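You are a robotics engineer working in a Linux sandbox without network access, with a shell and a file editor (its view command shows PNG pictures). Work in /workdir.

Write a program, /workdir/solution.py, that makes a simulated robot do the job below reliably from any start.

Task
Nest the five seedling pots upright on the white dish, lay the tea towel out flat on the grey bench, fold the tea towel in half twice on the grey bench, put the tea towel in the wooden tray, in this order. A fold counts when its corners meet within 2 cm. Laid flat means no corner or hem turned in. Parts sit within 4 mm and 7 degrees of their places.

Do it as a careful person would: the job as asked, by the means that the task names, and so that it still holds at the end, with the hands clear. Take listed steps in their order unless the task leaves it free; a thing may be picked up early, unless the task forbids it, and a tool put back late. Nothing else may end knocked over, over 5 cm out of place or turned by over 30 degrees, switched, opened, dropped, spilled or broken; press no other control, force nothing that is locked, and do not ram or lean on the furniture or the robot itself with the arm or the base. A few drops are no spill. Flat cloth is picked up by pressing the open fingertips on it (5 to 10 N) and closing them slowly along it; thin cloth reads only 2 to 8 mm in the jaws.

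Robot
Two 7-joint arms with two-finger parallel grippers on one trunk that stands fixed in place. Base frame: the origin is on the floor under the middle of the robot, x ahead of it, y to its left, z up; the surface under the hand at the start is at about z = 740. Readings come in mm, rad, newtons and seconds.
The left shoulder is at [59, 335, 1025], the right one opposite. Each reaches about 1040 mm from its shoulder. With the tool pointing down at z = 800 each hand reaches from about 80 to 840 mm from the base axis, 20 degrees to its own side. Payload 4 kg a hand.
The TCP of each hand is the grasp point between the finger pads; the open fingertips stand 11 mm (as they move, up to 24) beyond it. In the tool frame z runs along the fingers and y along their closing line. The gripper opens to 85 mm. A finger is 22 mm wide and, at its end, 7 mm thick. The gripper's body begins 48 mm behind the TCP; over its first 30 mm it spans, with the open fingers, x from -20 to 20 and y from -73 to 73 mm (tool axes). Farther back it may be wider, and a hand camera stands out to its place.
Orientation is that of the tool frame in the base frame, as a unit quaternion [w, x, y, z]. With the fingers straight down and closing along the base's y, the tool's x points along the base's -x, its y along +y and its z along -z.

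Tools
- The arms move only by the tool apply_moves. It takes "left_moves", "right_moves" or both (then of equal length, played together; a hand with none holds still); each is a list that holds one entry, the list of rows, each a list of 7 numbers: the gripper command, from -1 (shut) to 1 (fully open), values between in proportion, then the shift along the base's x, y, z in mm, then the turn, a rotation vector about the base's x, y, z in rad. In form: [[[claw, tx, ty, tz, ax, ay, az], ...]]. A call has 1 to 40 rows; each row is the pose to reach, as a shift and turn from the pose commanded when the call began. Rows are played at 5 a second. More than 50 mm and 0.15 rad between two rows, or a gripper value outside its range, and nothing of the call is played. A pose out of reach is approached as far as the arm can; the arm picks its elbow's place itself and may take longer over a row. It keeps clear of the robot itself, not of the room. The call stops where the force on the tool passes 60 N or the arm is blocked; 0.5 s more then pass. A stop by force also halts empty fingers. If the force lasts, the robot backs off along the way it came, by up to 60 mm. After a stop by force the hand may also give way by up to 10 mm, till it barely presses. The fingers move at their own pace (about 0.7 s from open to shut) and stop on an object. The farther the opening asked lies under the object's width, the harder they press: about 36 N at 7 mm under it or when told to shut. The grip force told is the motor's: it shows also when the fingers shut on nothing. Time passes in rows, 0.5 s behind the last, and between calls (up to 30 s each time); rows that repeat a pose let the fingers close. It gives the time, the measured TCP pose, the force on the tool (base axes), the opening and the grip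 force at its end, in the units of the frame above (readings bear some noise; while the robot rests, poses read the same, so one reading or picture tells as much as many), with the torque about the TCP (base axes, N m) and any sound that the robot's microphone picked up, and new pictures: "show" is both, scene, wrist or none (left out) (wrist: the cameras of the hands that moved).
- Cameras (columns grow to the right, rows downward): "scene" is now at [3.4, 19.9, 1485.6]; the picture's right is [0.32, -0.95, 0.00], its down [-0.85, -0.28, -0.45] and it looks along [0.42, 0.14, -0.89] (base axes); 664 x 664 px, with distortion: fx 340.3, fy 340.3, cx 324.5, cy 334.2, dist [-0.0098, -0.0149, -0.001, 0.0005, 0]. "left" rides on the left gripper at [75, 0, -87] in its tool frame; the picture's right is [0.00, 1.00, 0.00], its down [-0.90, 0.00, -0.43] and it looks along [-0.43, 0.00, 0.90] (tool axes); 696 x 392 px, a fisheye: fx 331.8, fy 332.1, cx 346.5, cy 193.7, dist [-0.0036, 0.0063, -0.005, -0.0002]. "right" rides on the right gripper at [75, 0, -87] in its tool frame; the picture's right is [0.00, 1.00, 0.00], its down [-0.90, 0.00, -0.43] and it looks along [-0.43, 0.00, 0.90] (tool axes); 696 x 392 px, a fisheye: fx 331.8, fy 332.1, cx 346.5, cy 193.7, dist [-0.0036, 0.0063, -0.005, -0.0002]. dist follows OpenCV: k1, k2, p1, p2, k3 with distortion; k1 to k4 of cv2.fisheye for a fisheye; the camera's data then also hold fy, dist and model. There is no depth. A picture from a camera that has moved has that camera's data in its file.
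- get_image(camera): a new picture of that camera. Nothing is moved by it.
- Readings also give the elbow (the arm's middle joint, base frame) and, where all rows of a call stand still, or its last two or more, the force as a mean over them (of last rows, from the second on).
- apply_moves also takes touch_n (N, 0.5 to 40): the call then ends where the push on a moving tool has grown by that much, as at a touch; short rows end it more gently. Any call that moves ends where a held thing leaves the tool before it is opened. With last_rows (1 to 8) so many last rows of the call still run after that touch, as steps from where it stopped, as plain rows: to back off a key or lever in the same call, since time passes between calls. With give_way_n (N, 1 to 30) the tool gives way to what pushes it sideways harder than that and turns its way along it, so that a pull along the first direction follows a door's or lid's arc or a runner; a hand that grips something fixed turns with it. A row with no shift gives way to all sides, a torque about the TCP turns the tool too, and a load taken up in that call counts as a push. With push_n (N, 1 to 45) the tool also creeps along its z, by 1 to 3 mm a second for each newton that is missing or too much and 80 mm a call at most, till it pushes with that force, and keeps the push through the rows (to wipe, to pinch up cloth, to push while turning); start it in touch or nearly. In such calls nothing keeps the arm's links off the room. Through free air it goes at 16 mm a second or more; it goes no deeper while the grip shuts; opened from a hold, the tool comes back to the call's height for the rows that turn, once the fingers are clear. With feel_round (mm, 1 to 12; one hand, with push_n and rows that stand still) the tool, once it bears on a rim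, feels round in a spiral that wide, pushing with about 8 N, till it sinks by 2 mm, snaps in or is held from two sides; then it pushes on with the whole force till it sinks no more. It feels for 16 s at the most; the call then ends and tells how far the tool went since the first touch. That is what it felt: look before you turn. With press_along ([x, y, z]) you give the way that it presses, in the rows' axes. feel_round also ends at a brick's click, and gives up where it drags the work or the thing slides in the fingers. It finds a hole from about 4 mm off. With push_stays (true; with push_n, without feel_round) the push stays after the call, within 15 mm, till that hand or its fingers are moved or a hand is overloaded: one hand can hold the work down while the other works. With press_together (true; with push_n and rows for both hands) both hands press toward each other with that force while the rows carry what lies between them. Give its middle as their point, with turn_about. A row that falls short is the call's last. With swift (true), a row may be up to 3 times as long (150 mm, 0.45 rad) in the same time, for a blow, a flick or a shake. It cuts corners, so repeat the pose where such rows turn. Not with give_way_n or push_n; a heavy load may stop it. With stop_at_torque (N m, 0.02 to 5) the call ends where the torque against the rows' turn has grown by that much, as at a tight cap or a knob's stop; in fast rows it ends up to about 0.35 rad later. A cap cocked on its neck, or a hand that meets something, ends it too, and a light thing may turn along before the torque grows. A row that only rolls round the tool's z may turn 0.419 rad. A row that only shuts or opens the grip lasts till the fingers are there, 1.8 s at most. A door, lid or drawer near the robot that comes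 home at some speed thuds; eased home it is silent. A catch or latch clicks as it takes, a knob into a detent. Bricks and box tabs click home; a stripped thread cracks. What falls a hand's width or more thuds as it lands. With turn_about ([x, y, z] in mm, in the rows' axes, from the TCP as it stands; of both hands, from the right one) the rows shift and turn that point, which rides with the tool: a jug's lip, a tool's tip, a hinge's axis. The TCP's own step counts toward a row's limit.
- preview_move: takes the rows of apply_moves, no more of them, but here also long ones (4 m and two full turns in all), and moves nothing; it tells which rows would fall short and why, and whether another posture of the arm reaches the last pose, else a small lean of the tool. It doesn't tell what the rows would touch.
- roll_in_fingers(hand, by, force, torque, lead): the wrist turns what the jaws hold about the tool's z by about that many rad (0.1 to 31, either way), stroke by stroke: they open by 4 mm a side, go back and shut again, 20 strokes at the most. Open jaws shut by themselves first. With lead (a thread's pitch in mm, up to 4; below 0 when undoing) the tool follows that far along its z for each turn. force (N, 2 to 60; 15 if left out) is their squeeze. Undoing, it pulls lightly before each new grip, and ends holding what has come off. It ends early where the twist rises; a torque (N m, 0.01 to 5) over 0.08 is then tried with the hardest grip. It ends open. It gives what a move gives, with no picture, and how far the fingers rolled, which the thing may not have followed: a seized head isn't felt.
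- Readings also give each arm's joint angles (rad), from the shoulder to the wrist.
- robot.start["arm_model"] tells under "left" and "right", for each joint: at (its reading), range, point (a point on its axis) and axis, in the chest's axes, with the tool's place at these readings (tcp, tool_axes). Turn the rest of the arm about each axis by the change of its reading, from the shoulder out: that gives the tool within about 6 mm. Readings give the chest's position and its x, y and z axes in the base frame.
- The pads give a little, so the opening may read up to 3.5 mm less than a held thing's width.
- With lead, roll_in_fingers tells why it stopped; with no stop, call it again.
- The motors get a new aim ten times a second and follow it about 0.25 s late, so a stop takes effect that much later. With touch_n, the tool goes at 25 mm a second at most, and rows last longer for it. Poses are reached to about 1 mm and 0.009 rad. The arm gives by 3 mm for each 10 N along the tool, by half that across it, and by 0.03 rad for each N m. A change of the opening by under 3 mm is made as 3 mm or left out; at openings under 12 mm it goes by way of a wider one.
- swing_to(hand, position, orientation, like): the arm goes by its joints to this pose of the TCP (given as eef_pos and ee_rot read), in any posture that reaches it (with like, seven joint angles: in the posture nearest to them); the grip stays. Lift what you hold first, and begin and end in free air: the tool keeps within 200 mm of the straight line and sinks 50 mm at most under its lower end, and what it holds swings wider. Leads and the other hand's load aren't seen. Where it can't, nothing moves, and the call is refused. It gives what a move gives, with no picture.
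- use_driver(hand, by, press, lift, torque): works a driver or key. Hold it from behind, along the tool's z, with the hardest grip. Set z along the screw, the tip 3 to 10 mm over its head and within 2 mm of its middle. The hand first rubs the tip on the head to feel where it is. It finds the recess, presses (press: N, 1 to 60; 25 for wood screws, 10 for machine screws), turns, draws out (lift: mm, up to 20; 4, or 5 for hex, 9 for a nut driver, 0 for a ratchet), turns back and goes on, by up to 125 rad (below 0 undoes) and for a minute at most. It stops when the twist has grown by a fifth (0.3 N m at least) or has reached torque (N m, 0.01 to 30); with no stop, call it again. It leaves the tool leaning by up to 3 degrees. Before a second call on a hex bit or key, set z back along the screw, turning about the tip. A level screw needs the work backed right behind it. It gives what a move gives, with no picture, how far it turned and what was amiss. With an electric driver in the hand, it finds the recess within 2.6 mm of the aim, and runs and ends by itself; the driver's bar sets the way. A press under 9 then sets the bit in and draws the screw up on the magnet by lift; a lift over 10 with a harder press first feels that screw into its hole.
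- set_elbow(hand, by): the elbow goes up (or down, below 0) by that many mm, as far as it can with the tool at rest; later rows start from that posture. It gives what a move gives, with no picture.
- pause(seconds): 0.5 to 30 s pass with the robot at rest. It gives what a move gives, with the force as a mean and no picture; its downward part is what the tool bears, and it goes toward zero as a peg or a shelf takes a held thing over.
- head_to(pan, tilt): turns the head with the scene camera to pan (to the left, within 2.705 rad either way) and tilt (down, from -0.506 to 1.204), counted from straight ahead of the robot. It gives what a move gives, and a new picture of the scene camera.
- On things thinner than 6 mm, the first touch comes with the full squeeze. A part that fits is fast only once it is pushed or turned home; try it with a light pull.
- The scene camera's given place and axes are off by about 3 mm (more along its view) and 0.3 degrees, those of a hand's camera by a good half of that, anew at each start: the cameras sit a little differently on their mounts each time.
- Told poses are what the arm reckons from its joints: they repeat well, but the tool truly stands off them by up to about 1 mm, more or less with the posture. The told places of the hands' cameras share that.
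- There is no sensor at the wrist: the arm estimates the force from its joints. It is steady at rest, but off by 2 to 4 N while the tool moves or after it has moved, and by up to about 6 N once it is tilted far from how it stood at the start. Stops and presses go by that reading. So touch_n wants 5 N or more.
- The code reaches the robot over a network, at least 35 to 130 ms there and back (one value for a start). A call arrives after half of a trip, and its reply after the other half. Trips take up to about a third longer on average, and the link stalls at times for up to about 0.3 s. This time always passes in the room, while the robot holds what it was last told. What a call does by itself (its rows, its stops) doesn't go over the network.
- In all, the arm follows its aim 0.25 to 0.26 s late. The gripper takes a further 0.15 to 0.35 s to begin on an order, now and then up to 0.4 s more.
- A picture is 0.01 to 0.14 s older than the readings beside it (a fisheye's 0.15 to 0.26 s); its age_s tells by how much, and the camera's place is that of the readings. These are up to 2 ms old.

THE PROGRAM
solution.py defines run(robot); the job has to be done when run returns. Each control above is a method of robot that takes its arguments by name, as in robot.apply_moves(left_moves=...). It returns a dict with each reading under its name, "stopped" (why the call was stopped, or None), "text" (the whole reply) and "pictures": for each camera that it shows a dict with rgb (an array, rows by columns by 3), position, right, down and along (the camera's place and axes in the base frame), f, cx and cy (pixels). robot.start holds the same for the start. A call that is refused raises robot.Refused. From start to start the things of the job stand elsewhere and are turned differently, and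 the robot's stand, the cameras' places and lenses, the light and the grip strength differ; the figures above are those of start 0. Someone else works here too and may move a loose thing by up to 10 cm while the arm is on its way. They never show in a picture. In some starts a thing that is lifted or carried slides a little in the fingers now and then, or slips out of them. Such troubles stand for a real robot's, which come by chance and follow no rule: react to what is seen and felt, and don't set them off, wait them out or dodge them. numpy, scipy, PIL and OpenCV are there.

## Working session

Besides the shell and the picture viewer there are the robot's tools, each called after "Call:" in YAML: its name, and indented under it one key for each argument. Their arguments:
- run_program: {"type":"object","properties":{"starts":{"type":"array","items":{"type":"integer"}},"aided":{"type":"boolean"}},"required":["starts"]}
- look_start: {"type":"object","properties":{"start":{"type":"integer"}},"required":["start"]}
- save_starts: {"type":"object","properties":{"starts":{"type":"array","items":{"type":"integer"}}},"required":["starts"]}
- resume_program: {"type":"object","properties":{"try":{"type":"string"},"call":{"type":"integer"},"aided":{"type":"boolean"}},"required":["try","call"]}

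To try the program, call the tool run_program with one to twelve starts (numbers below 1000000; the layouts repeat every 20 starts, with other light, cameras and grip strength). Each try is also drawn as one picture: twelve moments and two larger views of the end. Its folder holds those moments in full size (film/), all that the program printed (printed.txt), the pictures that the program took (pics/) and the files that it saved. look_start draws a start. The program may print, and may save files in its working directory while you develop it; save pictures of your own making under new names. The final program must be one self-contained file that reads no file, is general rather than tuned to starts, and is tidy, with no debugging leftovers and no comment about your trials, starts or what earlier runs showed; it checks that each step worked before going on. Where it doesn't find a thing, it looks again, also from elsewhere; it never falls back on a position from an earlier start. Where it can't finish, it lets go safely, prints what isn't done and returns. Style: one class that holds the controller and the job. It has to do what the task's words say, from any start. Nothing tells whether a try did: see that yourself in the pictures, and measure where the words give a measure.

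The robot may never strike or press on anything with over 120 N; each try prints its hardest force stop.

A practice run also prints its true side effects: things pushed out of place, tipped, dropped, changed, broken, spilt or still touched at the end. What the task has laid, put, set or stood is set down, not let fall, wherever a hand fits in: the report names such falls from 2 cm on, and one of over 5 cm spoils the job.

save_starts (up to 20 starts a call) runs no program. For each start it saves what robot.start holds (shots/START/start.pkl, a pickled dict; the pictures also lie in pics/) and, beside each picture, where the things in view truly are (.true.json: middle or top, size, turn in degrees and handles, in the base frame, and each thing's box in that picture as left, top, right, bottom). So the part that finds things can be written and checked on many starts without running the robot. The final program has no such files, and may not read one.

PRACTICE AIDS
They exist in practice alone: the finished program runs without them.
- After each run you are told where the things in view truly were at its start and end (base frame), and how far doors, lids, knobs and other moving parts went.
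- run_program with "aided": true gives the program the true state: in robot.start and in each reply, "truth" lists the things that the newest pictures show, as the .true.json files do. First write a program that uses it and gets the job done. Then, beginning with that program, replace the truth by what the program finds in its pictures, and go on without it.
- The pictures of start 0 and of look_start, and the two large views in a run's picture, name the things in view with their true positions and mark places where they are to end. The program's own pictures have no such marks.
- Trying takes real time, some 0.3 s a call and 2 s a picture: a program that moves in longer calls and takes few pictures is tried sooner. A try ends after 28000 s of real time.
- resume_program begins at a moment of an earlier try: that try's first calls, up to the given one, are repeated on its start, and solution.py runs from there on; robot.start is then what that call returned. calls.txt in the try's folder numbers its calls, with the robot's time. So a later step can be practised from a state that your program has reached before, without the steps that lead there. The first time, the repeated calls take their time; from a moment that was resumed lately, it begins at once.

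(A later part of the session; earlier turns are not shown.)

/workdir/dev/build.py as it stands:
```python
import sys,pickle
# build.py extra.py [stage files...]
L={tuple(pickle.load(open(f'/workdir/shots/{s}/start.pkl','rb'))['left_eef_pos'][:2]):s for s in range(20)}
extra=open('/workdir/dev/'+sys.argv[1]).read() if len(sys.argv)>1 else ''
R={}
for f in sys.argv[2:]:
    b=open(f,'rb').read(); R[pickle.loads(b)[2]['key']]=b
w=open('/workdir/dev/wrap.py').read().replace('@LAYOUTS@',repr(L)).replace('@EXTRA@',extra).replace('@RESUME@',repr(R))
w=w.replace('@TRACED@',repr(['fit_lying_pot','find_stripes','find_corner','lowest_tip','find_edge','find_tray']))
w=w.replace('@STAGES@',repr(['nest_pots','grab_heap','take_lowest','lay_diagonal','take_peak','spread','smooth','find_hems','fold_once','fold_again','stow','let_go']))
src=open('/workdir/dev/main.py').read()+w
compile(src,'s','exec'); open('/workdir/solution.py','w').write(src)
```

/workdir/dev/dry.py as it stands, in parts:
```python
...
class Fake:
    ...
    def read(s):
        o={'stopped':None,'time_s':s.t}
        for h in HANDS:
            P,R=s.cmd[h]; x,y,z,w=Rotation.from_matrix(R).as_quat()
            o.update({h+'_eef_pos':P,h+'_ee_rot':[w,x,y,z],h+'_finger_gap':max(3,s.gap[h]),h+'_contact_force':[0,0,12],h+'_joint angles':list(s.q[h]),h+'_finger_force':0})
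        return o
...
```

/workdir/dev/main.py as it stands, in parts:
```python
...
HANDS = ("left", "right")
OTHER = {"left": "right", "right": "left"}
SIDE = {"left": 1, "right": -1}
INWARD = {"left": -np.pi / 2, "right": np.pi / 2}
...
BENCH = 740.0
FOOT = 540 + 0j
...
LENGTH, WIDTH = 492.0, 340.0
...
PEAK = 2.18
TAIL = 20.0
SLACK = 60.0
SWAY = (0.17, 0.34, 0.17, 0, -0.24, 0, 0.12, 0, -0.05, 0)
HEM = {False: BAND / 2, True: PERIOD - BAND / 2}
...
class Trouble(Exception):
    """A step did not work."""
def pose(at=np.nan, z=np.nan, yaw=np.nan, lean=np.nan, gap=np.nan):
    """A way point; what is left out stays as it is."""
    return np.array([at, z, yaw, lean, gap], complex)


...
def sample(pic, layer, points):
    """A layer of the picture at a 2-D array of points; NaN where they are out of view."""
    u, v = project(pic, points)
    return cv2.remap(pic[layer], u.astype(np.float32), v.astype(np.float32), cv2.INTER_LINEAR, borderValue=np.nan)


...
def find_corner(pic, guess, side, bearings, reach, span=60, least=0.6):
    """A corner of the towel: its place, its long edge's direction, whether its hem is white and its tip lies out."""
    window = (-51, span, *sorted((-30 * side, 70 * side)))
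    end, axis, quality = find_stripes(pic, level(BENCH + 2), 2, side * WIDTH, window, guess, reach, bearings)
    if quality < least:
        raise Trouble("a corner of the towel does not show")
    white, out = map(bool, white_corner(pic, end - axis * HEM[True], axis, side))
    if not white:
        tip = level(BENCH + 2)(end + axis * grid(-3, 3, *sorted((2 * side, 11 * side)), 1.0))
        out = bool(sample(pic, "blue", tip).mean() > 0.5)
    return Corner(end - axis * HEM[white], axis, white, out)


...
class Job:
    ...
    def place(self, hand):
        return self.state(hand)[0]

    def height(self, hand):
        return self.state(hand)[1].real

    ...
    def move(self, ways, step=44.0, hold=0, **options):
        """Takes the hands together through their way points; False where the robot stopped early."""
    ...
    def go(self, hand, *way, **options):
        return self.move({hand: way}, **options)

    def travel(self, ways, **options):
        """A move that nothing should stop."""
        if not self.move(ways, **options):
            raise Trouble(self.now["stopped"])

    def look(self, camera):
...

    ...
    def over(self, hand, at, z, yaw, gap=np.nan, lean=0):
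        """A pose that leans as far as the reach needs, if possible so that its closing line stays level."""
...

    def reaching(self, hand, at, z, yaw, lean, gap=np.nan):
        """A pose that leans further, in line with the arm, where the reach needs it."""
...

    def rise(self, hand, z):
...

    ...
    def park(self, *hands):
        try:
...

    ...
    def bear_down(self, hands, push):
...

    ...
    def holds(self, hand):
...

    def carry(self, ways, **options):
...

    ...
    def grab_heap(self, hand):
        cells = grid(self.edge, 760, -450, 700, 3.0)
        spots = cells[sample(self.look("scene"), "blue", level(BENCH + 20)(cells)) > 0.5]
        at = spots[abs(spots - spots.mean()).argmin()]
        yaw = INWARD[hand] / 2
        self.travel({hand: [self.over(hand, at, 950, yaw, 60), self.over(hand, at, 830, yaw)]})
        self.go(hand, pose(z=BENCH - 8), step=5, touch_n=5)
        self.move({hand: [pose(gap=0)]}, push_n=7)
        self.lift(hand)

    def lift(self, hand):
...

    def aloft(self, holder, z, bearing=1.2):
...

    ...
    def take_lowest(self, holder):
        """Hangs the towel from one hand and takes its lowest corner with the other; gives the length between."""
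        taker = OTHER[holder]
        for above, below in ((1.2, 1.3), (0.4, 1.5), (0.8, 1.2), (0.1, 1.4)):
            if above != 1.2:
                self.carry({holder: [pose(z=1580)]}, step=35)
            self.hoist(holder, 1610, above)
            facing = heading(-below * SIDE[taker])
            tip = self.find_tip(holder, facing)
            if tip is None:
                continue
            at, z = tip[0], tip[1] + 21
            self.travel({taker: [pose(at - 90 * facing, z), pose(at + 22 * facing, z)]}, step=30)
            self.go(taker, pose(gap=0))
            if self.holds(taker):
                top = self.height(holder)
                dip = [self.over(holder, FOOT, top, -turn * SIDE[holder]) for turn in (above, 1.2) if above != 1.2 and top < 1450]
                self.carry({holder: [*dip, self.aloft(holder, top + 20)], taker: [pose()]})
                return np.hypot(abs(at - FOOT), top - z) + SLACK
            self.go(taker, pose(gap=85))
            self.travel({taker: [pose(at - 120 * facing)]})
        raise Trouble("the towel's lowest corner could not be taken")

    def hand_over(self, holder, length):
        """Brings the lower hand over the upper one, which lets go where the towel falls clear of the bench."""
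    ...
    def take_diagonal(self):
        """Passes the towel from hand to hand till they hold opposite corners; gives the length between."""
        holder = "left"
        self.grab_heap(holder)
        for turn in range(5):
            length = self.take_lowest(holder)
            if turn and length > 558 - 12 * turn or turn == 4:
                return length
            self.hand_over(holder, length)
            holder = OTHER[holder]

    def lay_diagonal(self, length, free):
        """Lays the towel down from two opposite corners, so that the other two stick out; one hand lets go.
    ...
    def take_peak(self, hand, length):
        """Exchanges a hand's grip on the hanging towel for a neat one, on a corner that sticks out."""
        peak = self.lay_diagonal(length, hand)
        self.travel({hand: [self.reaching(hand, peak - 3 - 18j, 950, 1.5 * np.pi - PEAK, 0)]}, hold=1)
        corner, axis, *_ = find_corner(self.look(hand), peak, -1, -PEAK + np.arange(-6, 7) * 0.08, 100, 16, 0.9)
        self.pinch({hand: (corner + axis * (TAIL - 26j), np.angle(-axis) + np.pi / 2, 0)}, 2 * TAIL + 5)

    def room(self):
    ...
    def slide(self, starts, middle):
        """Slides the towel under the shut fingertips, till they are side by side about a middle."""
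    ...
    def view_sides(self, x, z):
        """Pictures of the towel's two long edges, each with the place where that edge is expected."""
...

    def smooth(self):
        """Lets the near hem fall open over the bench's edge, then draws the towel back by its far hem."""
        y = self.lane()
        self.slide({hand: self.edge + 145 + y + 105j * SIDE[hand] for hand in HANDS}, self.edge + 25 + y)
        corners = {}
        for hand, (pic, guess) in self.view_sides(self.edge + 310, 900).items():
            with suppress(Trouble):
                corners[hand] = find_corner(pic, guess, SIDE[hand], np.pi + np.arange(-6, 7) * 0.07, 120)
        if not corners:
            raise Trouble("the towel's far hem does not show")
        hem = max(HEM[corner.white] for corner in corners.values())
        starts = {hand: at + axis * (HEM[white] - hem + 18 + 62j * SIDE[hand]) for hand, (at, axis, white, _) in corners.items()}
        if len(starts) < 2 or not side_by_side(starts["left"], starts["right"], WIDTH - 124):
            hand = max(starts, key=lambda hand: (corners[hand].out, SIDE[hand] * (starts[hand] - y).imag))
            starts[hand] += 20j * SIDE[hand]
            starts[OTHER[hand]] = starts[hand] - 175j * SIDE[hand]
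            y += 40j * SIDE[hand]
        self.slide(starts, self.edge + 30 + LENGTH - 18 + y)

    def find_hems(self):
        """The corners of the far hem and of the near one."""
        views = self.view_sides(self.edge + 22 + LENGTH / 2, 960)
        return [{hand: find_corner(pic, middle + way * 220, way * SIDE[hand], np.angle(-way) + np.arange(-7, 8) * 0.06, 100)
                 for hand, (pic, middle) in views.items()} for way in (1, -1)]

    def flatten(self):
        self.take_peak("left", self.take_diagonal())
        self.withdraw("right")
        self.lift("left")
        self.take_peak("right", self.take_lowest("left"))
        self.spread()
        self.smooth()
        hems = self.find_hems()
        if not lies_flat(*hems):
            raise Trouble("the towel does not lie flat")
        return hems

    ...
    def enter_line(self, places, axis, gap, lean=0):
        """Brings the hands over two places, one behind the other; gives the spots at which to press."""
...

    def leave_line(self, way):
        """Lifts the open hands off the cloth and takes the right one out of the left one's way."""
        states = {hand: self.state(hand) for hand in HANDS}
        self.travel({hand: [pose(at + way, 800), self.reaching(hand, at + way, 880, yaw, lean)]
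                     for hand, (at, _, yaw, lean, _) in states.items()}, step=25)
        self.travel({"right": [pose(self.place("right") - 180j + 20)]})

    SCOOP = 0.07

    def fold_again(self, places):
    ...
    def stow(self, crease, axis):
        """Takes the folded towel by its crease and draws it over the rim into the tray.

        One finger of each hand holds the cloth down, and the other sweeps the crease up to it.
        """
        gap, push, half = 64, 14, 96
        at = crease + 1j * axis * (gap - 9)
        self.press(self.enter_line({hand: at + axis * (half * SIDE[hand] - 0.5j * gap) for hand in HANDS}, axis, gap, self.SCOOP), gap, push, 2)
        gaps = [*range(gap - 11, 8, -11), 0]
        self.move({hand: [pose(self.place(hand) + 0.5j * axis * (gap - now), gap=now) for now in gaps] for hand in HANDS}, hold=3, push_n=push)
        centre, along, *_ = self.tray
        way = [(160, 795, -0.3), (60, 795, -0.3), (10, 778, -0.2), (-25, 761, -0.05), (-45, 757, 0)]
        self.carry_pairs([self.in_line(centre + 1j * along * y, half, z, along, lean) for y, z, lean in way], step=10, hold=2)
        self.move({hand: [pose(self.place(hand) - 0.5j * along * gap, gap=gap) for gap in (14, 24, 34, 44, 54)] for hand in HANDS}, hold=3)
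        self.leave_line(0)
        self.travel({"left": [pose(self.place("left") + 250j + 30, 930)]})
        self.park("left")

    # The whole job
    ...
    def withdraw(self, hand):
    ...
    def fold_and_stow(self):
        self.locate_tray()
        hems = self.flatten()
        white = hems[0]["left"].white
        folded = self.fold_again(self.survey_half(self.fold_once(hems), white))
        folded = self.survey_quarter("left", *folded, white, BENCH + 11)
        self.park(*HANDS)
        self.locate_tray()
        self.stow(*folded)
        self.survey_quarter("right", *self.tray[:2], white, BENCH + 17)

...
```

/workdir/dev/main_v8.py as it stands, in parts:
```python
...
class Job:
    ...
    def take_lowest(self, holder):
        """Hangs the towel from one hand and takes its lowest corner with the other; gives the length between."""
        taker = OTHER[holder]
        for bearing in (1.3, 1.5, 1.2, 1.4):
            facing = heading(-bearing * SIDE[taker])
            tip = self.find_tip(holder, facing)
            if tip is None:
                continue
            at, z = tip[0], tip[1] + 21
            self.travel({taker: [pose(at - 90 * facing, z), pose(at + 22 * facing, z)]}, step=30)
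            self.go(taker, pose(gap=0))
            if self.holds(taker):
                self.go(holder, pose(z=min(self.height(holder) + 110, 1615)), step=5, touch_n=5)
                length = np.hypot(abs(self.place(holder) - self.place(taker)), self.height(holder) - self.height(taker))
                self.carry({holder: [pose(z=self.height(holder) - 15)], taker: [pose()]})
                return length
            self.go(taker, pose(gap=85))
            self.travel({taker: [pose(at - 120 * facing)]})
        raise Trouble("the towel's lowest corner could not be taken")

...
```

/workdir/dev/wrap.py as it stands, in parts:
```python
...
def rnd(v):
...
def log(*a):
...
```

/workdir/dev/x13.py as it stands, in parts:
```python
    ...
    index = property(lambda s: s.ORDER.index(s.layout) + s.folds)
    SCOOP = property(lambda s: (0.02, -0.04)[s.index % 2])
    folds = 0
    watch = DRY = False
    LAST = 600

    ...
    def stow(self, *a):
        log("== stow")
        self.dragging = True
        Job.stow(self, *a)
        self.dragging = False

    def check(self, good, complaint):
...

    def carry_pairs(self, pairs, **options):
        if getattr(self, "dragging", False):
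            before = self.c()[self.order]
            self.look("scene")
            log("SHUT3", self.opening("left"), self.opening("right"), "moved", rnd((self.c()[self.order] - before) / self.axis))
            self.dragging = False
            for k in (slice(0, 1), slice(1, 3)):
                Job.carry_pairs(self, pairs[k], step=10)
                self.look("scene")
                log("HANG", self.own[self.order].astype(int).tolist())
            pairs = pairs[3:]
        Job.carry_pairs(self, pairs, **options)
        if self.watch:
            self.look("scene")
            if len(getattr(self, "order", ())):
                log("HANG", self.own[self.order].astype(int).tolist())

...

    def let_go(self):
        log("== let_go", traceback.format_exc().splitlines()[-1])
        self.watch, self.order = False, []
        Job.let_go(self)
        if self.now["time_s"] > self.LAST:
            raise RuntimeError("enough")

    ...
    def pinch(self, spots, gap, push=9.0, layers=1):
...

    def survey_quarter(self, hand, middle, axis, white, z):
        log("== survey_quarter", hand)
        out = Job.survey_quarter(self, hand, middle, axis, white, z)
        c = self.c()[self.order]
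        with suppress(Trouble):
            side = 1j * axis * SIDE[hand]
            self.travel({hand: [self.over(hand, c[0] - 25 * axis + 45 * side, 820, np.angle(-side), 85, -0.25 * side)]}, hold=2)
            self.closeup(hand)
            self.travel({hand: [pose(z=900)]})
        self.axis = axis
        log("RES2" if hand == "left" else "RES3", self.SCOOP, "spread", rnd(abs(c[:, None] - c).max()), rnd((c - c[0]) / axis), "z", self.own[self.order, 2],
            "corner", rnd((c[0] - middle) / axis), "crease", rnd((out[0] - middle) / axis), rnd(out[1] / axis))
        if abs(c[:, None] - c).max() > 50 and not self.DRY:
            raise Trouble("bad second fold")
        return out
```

```bash
cd /workdir; python - <<'E'
import re
p='dev/main.py'; s=open(p).read()
def rep(a,b,n=1):
    global s
    assert s.count(a)==n,(a,s.count(a))
    s=s.replace(a,b)
rep('''        out = bool(sample(pic, "blue", tip).mean() > 0.5)''','''        out = bool(sample(pic, "blue", tip).mean() > 0.18)''')
rep('''        yaw = INWARD[hand] / 2
        self.travel({hand: [self.over(hand, at, 950, yaw, 60), self.over(hand, at, 830, yaw)]})
        self.go(hand, pose(z=BENCH - 8), step=5, touch_n=5)
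''','''        *above, low = (self.over(hand, at, z, INWARD[hand] / 2, 60) for z in (950, 830, BENCH - 8))
        self.travel({hand: above})
        self.go(hand, low, step=5, touch_n=5)
''')
rep('''                top = self.height(holder)
                dip = [self.over(holder, FOOT, top, -turn * SIDE[holder]) for turn in (above, 1.2) if above != 1.2 and top < 1450]
                self.carry({holder: [*dip, self.aloft(holder, top + 20)], taker: [pose()]})
                return np.hypot(abs(at - FOOT), top - z) + SLACK
''','''                self.go(holder, pose(z=min(self.height(holder) + 110, 1615)), step=5, touch_n=5)
                top = self.height(holder)
                dip = [self.over(holder, FOOT, top - 15, -turn * SIDE[holder]) for turn in (above, 1.2) if above != 1.2 and top < 1450]
                self.carry({holder: [*dip, self.aloft(holder, top - 15)], taker: [pose()]})
                return np.hypot(abs(self.place(taker) - FOOT), top - self.height(taker))
''')
rep('SLACK = 60.0\n','')
rep('''            if turn and length > 558 - 12 * turn or turn == 4:
                return length
            self.hand_over(holder, length)
            holder = OTHER[holder]
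''','''            if turn and length > 558 - 12 * turn:
                return length
            if turn > 1 and length < 420:
                break
            self.hand_over(holder, length)
            holder = OTHER[holder]
        raise Trouble("the towel does not hang open")
''')
rep('''        peak = self.lay_diagonal(length, hand)
        self.travel({hand: [self.reaching(hand, peak - 3 - 18j, 950, 1.5 * np.pi - PEAK, 0)]}, hold=1)
        corner, axis, *_ = find_corner(self.look(hand), peak, -1, -PEAK + np.arange(-6, 7) * 0.08, 100, 16, 0.9)
        self.pinch({hand: (corner + axis * (TAIL - 26j), np.angle(-axis) + np.pi / 2, 0)}, 2 * TAIL + 5)
''','''        for attempt in range(3):
            peak = self.lay_diagonal(self.retake(hand) if attempt else length, hand)
            self.travel({hand: [self.reaching(hand, peak - 3 - 18j, 950, 1.5 * np.pi - PEAK, 0)]}, hold=1)
            with suppress(Trouble):
                corner = find_corner(self.look(hand), peak, -1, -PEAK + np.arange(-6, 7) * 0.08, 100, 16, 0.9)
                if corner.out:
                    spot = corner.at + corner.axis * (TAIL - 26j)
                    self.pinch({hand: (spot, np.angle(-corner.axis) + np.pi / 2, 0)}, 2 * TAIL + 5)
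                    if self.holds(hand):
                        return
        raise Trouble("no corner of the towel sticks out")

    def retake(self, hand):
        """Lets one hand go, lifts the towel by the other and takes its lowest corner again."""
        self.withdraw(hand)
        self.lift(OTHER[hand])
        length = self.take_lowest(OTHER[hand])
        if length < 480:
            raise Trouble("the towel does not hang open")
        return length
''')
rep('''        self.withdraw("right")
        self.lift("left")
        self.take_peak("right", self.take_lowest("left"))
''','''        self.take_peak("right", self.retake("right"))
''')
rep('self.slide(starts, self.edge + 30 + LENGTH - 18 + y)','self.slide(starts, self.edge + 24 + LENGTH - 18 + y)')
rep('views = self.view_sides(self.edge + 22 + LENGTH / 2, 960)','views = self.view_sides(self.edge + 18 + LENGTH / 2, 960)')
rep('''        """Lifts the open hands off the cloth and takes the right one out of the left one's way."""''','''        """Lifts the open hands off the cloth and takes them apart; the right one stays near."""''')
rep('''        self.travel({"right": [pose(self.place("right") - 180j + 20)]})

    SCOOP = 0.07
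''','''        self.travel({"right": [pose(self.place("right") - 180j + 20)], "left": [pose(z=930)]})
        self.travel({"left": [pose(self.place("left") + 200j + 30)]})
        self.park("left")
''')
rep('''        self.leave_line(0)
        self.travel({"left": [pose(self.place("left") + 250j + 30, 930)]})
        self.park("left")
''','''        self.leave_line(0)
''')
rep('self.SCOOP','0.07')
rep('''    def survey_quarter(self, hand, middle, axis, white, z):
        """Checks the twice folded towel; gives its middle, its long axis and its width."""
        side = 1j * axis * SIDE[hand]
        self.travel({hand: [self.rise(hand, 900), self.over(hand, middle + 30 * axis - 5 * side, 950, np.angle(-side), 85, -0.25 * side)]},
                    hold=1)
        pic = self.look(hand)
''','''    def survey_quarter(self, middle, axis, white, z):
        """Checks the twice folded towel; gives the middle of its crease and its long axis."""
        view = self.over("right", middle + axis * (30 + 5j), 950, np.angle(1j * axis), 85, 0.25j * axis)
        self.travel({"right": [self.rise("right", 900), view]}, hold=1)
        pic = self.look("right")
''')
rep('self.survey_quarter("left", *folded, white, BENCH + 11)','self.survey_quarter(*folded, white, BENCH + 11)')
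rep('self.survey_quarter("right", *self.tray[:2], white, BENCH + 17)','self.survey_quarter(*self.tray[:2], white, BENCH + 17)')
open(p,'w').write(s)

x=open('dev/x13.py').read()
x=x.replace('    SCOOP = property(lambda s: (0.02, -0.04)[s.index % 2])\n','')
a=x.index('    def carry_pairs'); b=x.index('    def let_go')
x=x[:a]+x[b:]
x=x.replace('''        self.dragging = True
        Job.stow(self, *a)
        self.dragging = False
''','''        Job.stow(self, *a)
''')
x=x[:x.index('    def survey_quarter')]+'''    def res(self, tag, look="scene"):
        if look:
            self.look(look)
        c = self.c()[self.order]
        if tag.startswith("RES"):
            self.c0 = c[0]
        log(tag, "spread", rnd(abs(c[:, None] - c).max()), rnd(np.round((c - c[0]) / self.axis)[1:]), "z", self.own[self.order, 2].astype(int),
            "top moved", rnd(np.round((c[0] - self.c0) / self.axis)))
        return abs(c[:, None] - c).max()

    def ends(self, crease, axis, y, z, gap=np.nan):
        return {hand: self.over(hand, crease + axis * (94 * SIDE[hand] + 1j * y), z, np.angle(axis), gap, -0.1 * SIDE[hand] * axis) for hand in HANDS}

    def iron(self, crease, axis, floor):
        log("== iron")
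        self.enter_line({hand: crease + axis * 94 * SIDE[hand] for hand in HANDS}, axis, 0)
        self.travel({hand: [self.ends(crease, axis, 0, floor + z)[hand] for z in (70, 30)] for hand in HANDS})
        self.move({hand: [self.ends(crease, axis, 14, floor + 10)[hand]] for hand in HANDS}, step=4)
        self.bear_down(HANDS, 10)
        self.res("  pressed", "left")
        self.move({hand: [pose(self.place(hand) + 0.5j * axis * gap, gap=gap) for gap in (14, 24, 34, 44, 54)] for hand in HANDS}, hold=3, push_n=10)
        self.res("  stroked", "left")
        self.leave_line(0)

    def sweep(self, crease, axis, floor):
        log("== sweep")
        self.enter_line({hand: crease + axis * 94 * SIDE[hand] for hand in HANDS}, axis, 0)
        h = (8, 11)[self.index // 2 % 2]
        self.travel({"left": [self.ends(crease, axis, 0, floor + z)["left"] for z in (70, 30)],
                     "right": [self.ends(crease, axis, 70, floor + z)["right"] for z in (70, 15)]})
        self.bear_down(["right"], 12)
        self.move({"left": [self.ends(crease, axis, y, floor + z)["left"] for y, z in ((6, h + 3), (30, h + 1), (70, h))]}, step=7)
        self.res(f"  half {h}", "left")
        self.move({"left": [self.ends(crease, axis, 130, floor + h)["left"]]}, step=7)
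        self.res(f"  swept {h}", "left")
        self.leave_line(0)

    def survey_quarter(self, middle, axis, white, z):
        stage = "RES2" if z < 755 else "RES3"
        log("== survey_quarter", stage)
        out = Job.survey_quarter(self, middle, axis, white, z)
        self.axis = axis
        if self.res(stage, None) > 50 and not self.DRY:
            raise Trouble("bad second fold")
        acts = [self.iron, self.sweep][::(1, -1)[self.index % 2]]
        for act in acts[:1 if stage == "RES2" else 2]:
            act(*out, z - 11)
            out = Job.survey_quarter(self, middle, axis, white, z)
            self.res(stage + " " + act.__name__, None)
        return out
'''
x=x.replace('LAST = 600','LAST = 640')
open('dev/x14.py','w').write(x)
E
cat dev/dry.py | head -90; python dev/build.py x14.py; python dev/dry.py x14.py 8 19 0 2>&1 | tail -30
```

```text
"""Kinematic dry run with stubbed vision: catches Python errors, reach problems and arm clashes."""
import sys,json,pickle,inspect; sys.path.insert(0,'dev')
import numpy as np, main, geo
from main import *
def seg(a,b,c,d):
    t=np.linspace(0,1,12)[:,None]; return np.linalg.norm((a+t*(b-a))[:,None]-(c+t*(d-c))[None],axis=2).min()
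class Fake:
    class Refused(Exception): pass
    def __init__(s,S):
        s.start=S; s.q={h:np.array(S[h+'_joint angles']) for h in HANDS}; s.gap={h:85 for h in HANDS}; s.t=0; s.said={}
        s.cmd={h:geo.fk(h,s.q[h])[:2] for h in HANDS}; s.start=dict(S,**s.read())
    def read(s):
        o={'stopped':None,'time_s':s.t}
        for h in HANDS:
            P,R=s.cmd[h]; x,y,z,w=Rotation.from_matrix(R).as_quat()
            o.update({h+'_eef_pos':P,h+'_ee_rot':[w,x,y,z],h+'_finger_gap':max(3,s.gap[h]),h+'_contact_force':[0,0,12],h+'_joint angles':list(s.q[h]),h+'_finger_force':0})
        return o
    def say(s,kind,v):
        f=[x for x in inspect.stack() if x.function not in ('say','apply_moves','play','move','go','travel','carry','carry_pairs','press','pinch','bear_down','slide','shut','arc','stroke')][0]
        k=(f.function,f.lineno,kind); s.said[k]=max(s.said.get(k,-1e9),round(v,2))
    def apply_moves(s,left_moves=None,right_moves=None,**k):
        mv={h:m[0] for h,m in zip(HANDS,(left_moves,right_moves)) if m}
        base=dict(s.cmd); n=len(list(mv.values())[0]); assert n<=40
        for h,m in mv.items():
            m=np.array([[0]*7]+m); assert np.linalg.norm(np.diff(m[:,1:4],axis=0),axis=1).max()<=50
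            r=Rotation.from_rotvec(m[:,4:]); assert (r[1:]*r[:-1].inv()).magnitude().max()<=0.15
        for i in range(n):
            for h,m in mv.items():
                p=base[h][0]+m[i][1:4]; r=Rotation.from_rotvec(m[i][4:])*Rotation.from_matrix(base[h][1])
                q=s.q[h].copy(); q[2]*=0.9
                s.q[h],e,er=geo.ik(h,p,r,q,40); s.cmd[h]=p,r.as_matrix(); s.gap[h]=(m[i][0]+1)*42.5
                if e>2 or er>0.02: s.say(h+' short',e+100*er)
            C={}
            for h in HANDS:
                P,R,pts,_=geo.fk(h,s.q[h])
                C[h]=[(pts[1],pts[3],50),(pts[3],pts[5],47),(pts[5],P-R[:,2]*100,47),(P-R[:,2]*100,P+R[:,2]*15,22),(P-R[:,2]*110+R[:,0]*30,P-R[:,2]*100+R[:,0]*80,28),(P-R[:,2]*150,P-R[:,2]*150-R[:,0]*55,28)]
            N=['upper','fore','wrist','fingers','camera','back']
            d,i1,i2=min((seg(a,b,c,e)-r1-r2,i1,i2) for i1,(a,b,r1) in enumerate(C['left']) for i2,(c,e,r2) in enumerate(C['right']))
            if d<20: s.say(f'clash {N[i1]}/{N[i2]}',-d)
            for h in HANDS:
                d=min(seg(a,b,np.array([3,10,740.]),np.array([3,20,1520.]))-r-50 for a,b,r in C[h])
                if d<0: s.say('trunk',-d)
                if s.stack is not None:
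                    d=min(seg(a,b,s.stack-[0,0,100],s.stack)-r-29 for a,b,r in C[h])
                    if d<30: s.say('stack',-d)
        s.t+=n*.2+.5
        return s.read()
    stack=None
    def head_to(s,**k): return s.read()
    def swing_to(s,hand,like,**k):
        P,R=s.cmd[hand]; s.q[hand]=geo.ik(hand,P,Rotation.from_matrix(R),like)[0]; s.say('swing '+hand,1); return s.read()
    def pause(s,**k): return s.read()
    def get_image(s,camera): return s.start
DX,DY=0,0
def go(n):
    S=pickle.load(open(f'shots/{n}/start.pkl','rb'))
    T=json.load(open(f'shots/{n}/pics/000_left.true.json'))['things']+json.load(open(f'shots/{n}/pics/000_scene.true.json'))['things']
    pots=list({complex(*t['centre'][:2]) for t in T if t['name']=='seedling pot'}); dish=[complex(*t['centre'][:2]) for t in T if t['name']=='white dish'][0]
    main.find_pots=lambda pic,z:list(pots); main.find_dish=lambda *a:(dish,1); main.fit_rim=lambda pic,l,g,z,*a:(g,z,1)
    def fs(pic,plane,count,width,window,guess,reach,angles):
        ax=heading(np.mean(angles)); return guess-ax*complex(window[0]+window[1],window[2]+window[3])/2,ax,1
    main.find_stripes=fs; main.hanging_outline=lambda *a:np.array([900.]); main.lowest_tip=lambda *a:np.array([540+DX,DY,950.])
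    def fc(pic,guess,side,bearings,reach,span=60,least=0):
        ax=heading(np.mean(bearings)); return Corner(guess-ax*(26+35j*side),ax,bool(ax.real>0),True)
    main.stripe_reach=lambda *a:np.array([1.,1.]); main.find_corner=fc; main.find_edge=lambda *a:181.
    tr=[t for t in T if t['name']=='wooden tray'][0]; ax=heading(np.radians(tr['yaw'])); ax=ax if abs(ax.real)>.7 else 1j*ax
    main.find_tray=lambda p:(complex(*tr['centre'][:2]),ax*np.sign(ax.real),315,235)
    R=Fake(S)
    ns=dict(vars(main),log=lambda *a:0,rnd=str,traceback=__import__('traceback'))
    exec('class X(Job):\n    pass\n'+(open('dev/'+EXTRA).read() if EXTRA else ''),ns)
    class D(ns['X']):
        layout=n; own=np.array([[500,40,741],[500,45,741],[500,380,741],[500,385,741.]]); truth=[dict(name='tea towel',corners=[[280,50,741],[520,50,741],[280,230,741],[520,230,741]])]
        DRY=True
        def let_go(s):
            import traceback; traceback.print_exc(); raise SystemExit
        def survey_half(s,m,w):
            y=m.imag; s.own=np.array([[620,y-172,741],[615,y-177,741],[615,y+167,741],[620,y+172,741.]])
            return ns['X'].survey_half(s,m,w)
        def take_lowest(s,h): Job.take_lowest(s,h); return 570
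        def has_pot(s): return True
        def locate_stack(s,pic): pass
        def flatten(s): R.stack=np.array([dish.real,dish.imag,850]); return Job.flatten(s)
    D(R).work()
    print(n,'time',round(R.t)); 
    for k,v in R.said.items(): print('   ',k,v)
EXTRA=sys.argv[1] if not sys.argv[1].isdigit() else ''
for n in sys.argv[1+bool(EXTRA):]: go(int(n))
    ('iron', 79, 'clash fore/wrist') 69.6
    ('leave_line', 973, 'clash fore/wrist') 63.33
    ('swing_to', 51, 'swing left') 1
    ('sweep', 89, 'left short') 65.6
    ('sweep', 89, 'clash wrist/camera') 10.1
    ('sweep', 89, 'clash back/camera') 33.37
    ('sweep', 89, 'clash fore/wrist') 81.74
    ('sweep', 89, 'trunk') 0.89
    ('sweep', 91, 'clash fore/wrist') 46.93
    ('sweep', 91, 'trunk') 0.89
    ('sweep', 92, 'clash fore/wrist') 73.84
    ('sweep', 92, 'clash fore/fore') 81.85
    ('sweep', 94, 'clash fore/fore') 49.55
0 time 354
    ('enter_line', 966, 'left short') 36.32
    ('sweep', 89, 'left short') 25.63
    ('sweep', 89, 'clash back/camera') 13.53
    ('sweep', 89, 'clash fore/wrist') 74.36
    ('sweep', 89, 'clash fore/fore') 76.44
    ('sweep', 91, 'clash fore/fore') 76.46
    ('sweep', 92, 'clash fore/fore') 73.9
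    ('sweep', 92, 'clash back/camera') -7.27
    ('iron', 77, 'left short') 23.9
    ('iron', 77, 'clash back/camera') 45.69
    ('iron', 77, 'clash fore/wrist') 36.87
    ('iron', 78, 'clash back/camera') 34.52
    ('iron', 79, 'clash back/camera') 22.9
    ('iron', 81, 'clash back/camera') 22.9
    ('leave_line', 973, 'clash back/camera') 22.91
    ('leave_line', 975, 'clash back/camera') -0.28
```

```bash
cd /workdir; wc -l dev/main.py dev/x14.py dev/wrap.py; cat dev/x14.py
```

```text
 1084 dev/main.py
  108 dev/x14.py
  121 dev/wrap.py
 1313 total
    ORDER = [0, 2, 3, 4, 9, 10, 12, 13, 14, 17, 1, 8, 5, 11, 15, 19, 6, 7, 16, 18]
    index = property(lambda s: s.ORDER.index(s.layout) + s.folds)
    folds = 0
    watch = DRY = False
    LAST = 640

    def c(self):
        return self.own[:, 0] + 1j * self.own[:, 1]

    def nest_pots(self):
        self.locate_dish()

    def stow(self, *a):
        log("== stow")
        Job.stow(self, *a)

    def check(self, good, complaint):
        f = __import__("sys")._getframe(1).f_locals
        log("CHECK", good, complaint, *[f"{k} {rnd(list(f[k].values()) if isinstance(f[k], dict) else f[k])}" for k in ("quality", "end", "first", "reach", "left", "right") if k in f])

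    def let_go(self):
        log("== let_go", traceback.format_exc().splitlines()[-1])
        self.watch, self.order = False, []
        Job.let_go(self)
        if self.now["time_s"] > self.LAST:
            raise RuntimeError("enough")

    def fold_and_stow(self):
        Job.fold_and_stow(self)
        if not self.DRY:
            raise Trouble("done")

    def fold_once(self, hems):
        log("== fold_once")
        self.watch = True
        self.folds += 1
        return Job.fold_once(self, hems)

    def survey_half(self, crease, white):
        log("== survey_half")
        places = Job.survey_half(self, crease, white)
        c = self.c()
        top, bottom = (sorted(k, key=lambda i: c[i].imag) for k in (([1, 2], [0, 3]) if white else ([0, 3], [1, 2])))
        self.order = [top[1], bottom[1], bottom[0], top[0]]
        top, bottom = list(c[top]), list(c[bottom])
        log("RES1", white, rnd(np.array(top) - bottom), "top", rnd(top), "pinch off", rnd(places["left"].imag - c.imag.mean()))
        if abs(np.array(top) - bottom).max() > 40:
            raise Trouble("bad first fold")
        return places

    def pinch(self, spots, gap, push=9.0, layers=1):
        if layers == 1:
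            return Job.pinch(self, spots, gap, push, layers)
        before = self.c()[self.order]
        Job.pinch(self, spots, gap, push, layers)
        self.look("left")
        log("SHUT2", gap, self.opening("left"), self.opening("right"), "moved", rnd(self.c()[self.order] - before))

    def res(self, tag, look="scene"):
        if look:
            self.look(look)
        c = self.c()[self.order]
        if tag.startswith("RES"):
            self.c0 = c[0]
        log(tag, "spread", rnd(abs(c[:, None] - c).max()), rnd(np.round((c - c[0]) / self.axis)[1:]), "z", self.own[self.order, 2].astype(int),
            "top moved", rnd(np.round((c[0] - self.c0) / self.axis)))
        return abs(c[:, None] - c).max()

    def ends(self, crease, axis, y, z, gap=np.nan):
        return {hand: self.over(hand, crease + axis * (94 * SIDE[hand] + 1j * y), z, np.angle(axis), gap, -0.1 * SIDE[hand] * axis) for hand in HANDS}

    def iron(self, crease, axis, floor):
        log("== iron")
        self.enter_line({hand: crease + axis * 94 * SIDE[hand] for hand in HANDS}, axis, 0)
        self.travel({hand: [self.ends(crease, axis, 0, floor + z)[hand] for z in (70, 30)] for hand in HANDS})
        self.move({hand: [self.ends(crease, axis, 14, floor + 10)[hand]] for hand in HANDS}, step=4)
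        self.bear_down(HANDS, 10)
        self.res("  pressed", "left")
        self.move({hand: [pose(self.place(hand) + 0.5j * axis * gap, gap=gap) for gap in (14, 24, 34, 44, 54)] for hand in HANDS}, hold=3, push_n=10)
        self.res("  stroked", "left")
        self.leave_line(0)

    def sweep(self, crease, axis, floor):
        log("== sweep")
        self.enter_line({hand: crease + axis * 94 * SIDE[hand] for hand in HANDS}, axis, 0)
        h = (8, 11)[self.index // 2 % 2]
        self.travel({"left": [self.ends(crease, axis, 0, floor + z)["left"] for z in (70, 30)],
                     "right": [self.ends(crease, axis, 70, floor + z)["right"] for z in (70, 15)]})
        self.bear_down(["right"], 12)
        self.move({"left": [self.ends(crease, axis, y, floor + z)["left"] for y, z in ((6, h + 3), (30, h + 1), (70, h))]}, step=7)
        self.res(f"  half {h}", "left")
        self.move({"left": [self.ends(crease, axis, 130, floor + h)["left"]]}, step=7)
        self.res(f"  swept {h}", "left")
        self.leave_line(0)

    def survey_quarter(self, middle, axis, white, z):
        stage = "RES2" if z < 755 else "RES3"
        log("== survey_quarter", stage)
        out = Job.survey_quarter(self, middle, axis, white, z)
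        self.axis = axis
        if self.res(stage, None) > 50 and not self.DRY:
            raise Trouble("bad second fold")
        acts = [self.iron, self.sweep][::(1, -1)[self.index % 2]]
        for act in acts[:1 if stage == "RES2" else 2]:
            act(*out, z - 11)
            out = Job.survey_quarter(self, middle, axis, white, z)
            self.res(stage + " " + act.__name__, None)
        return out
```

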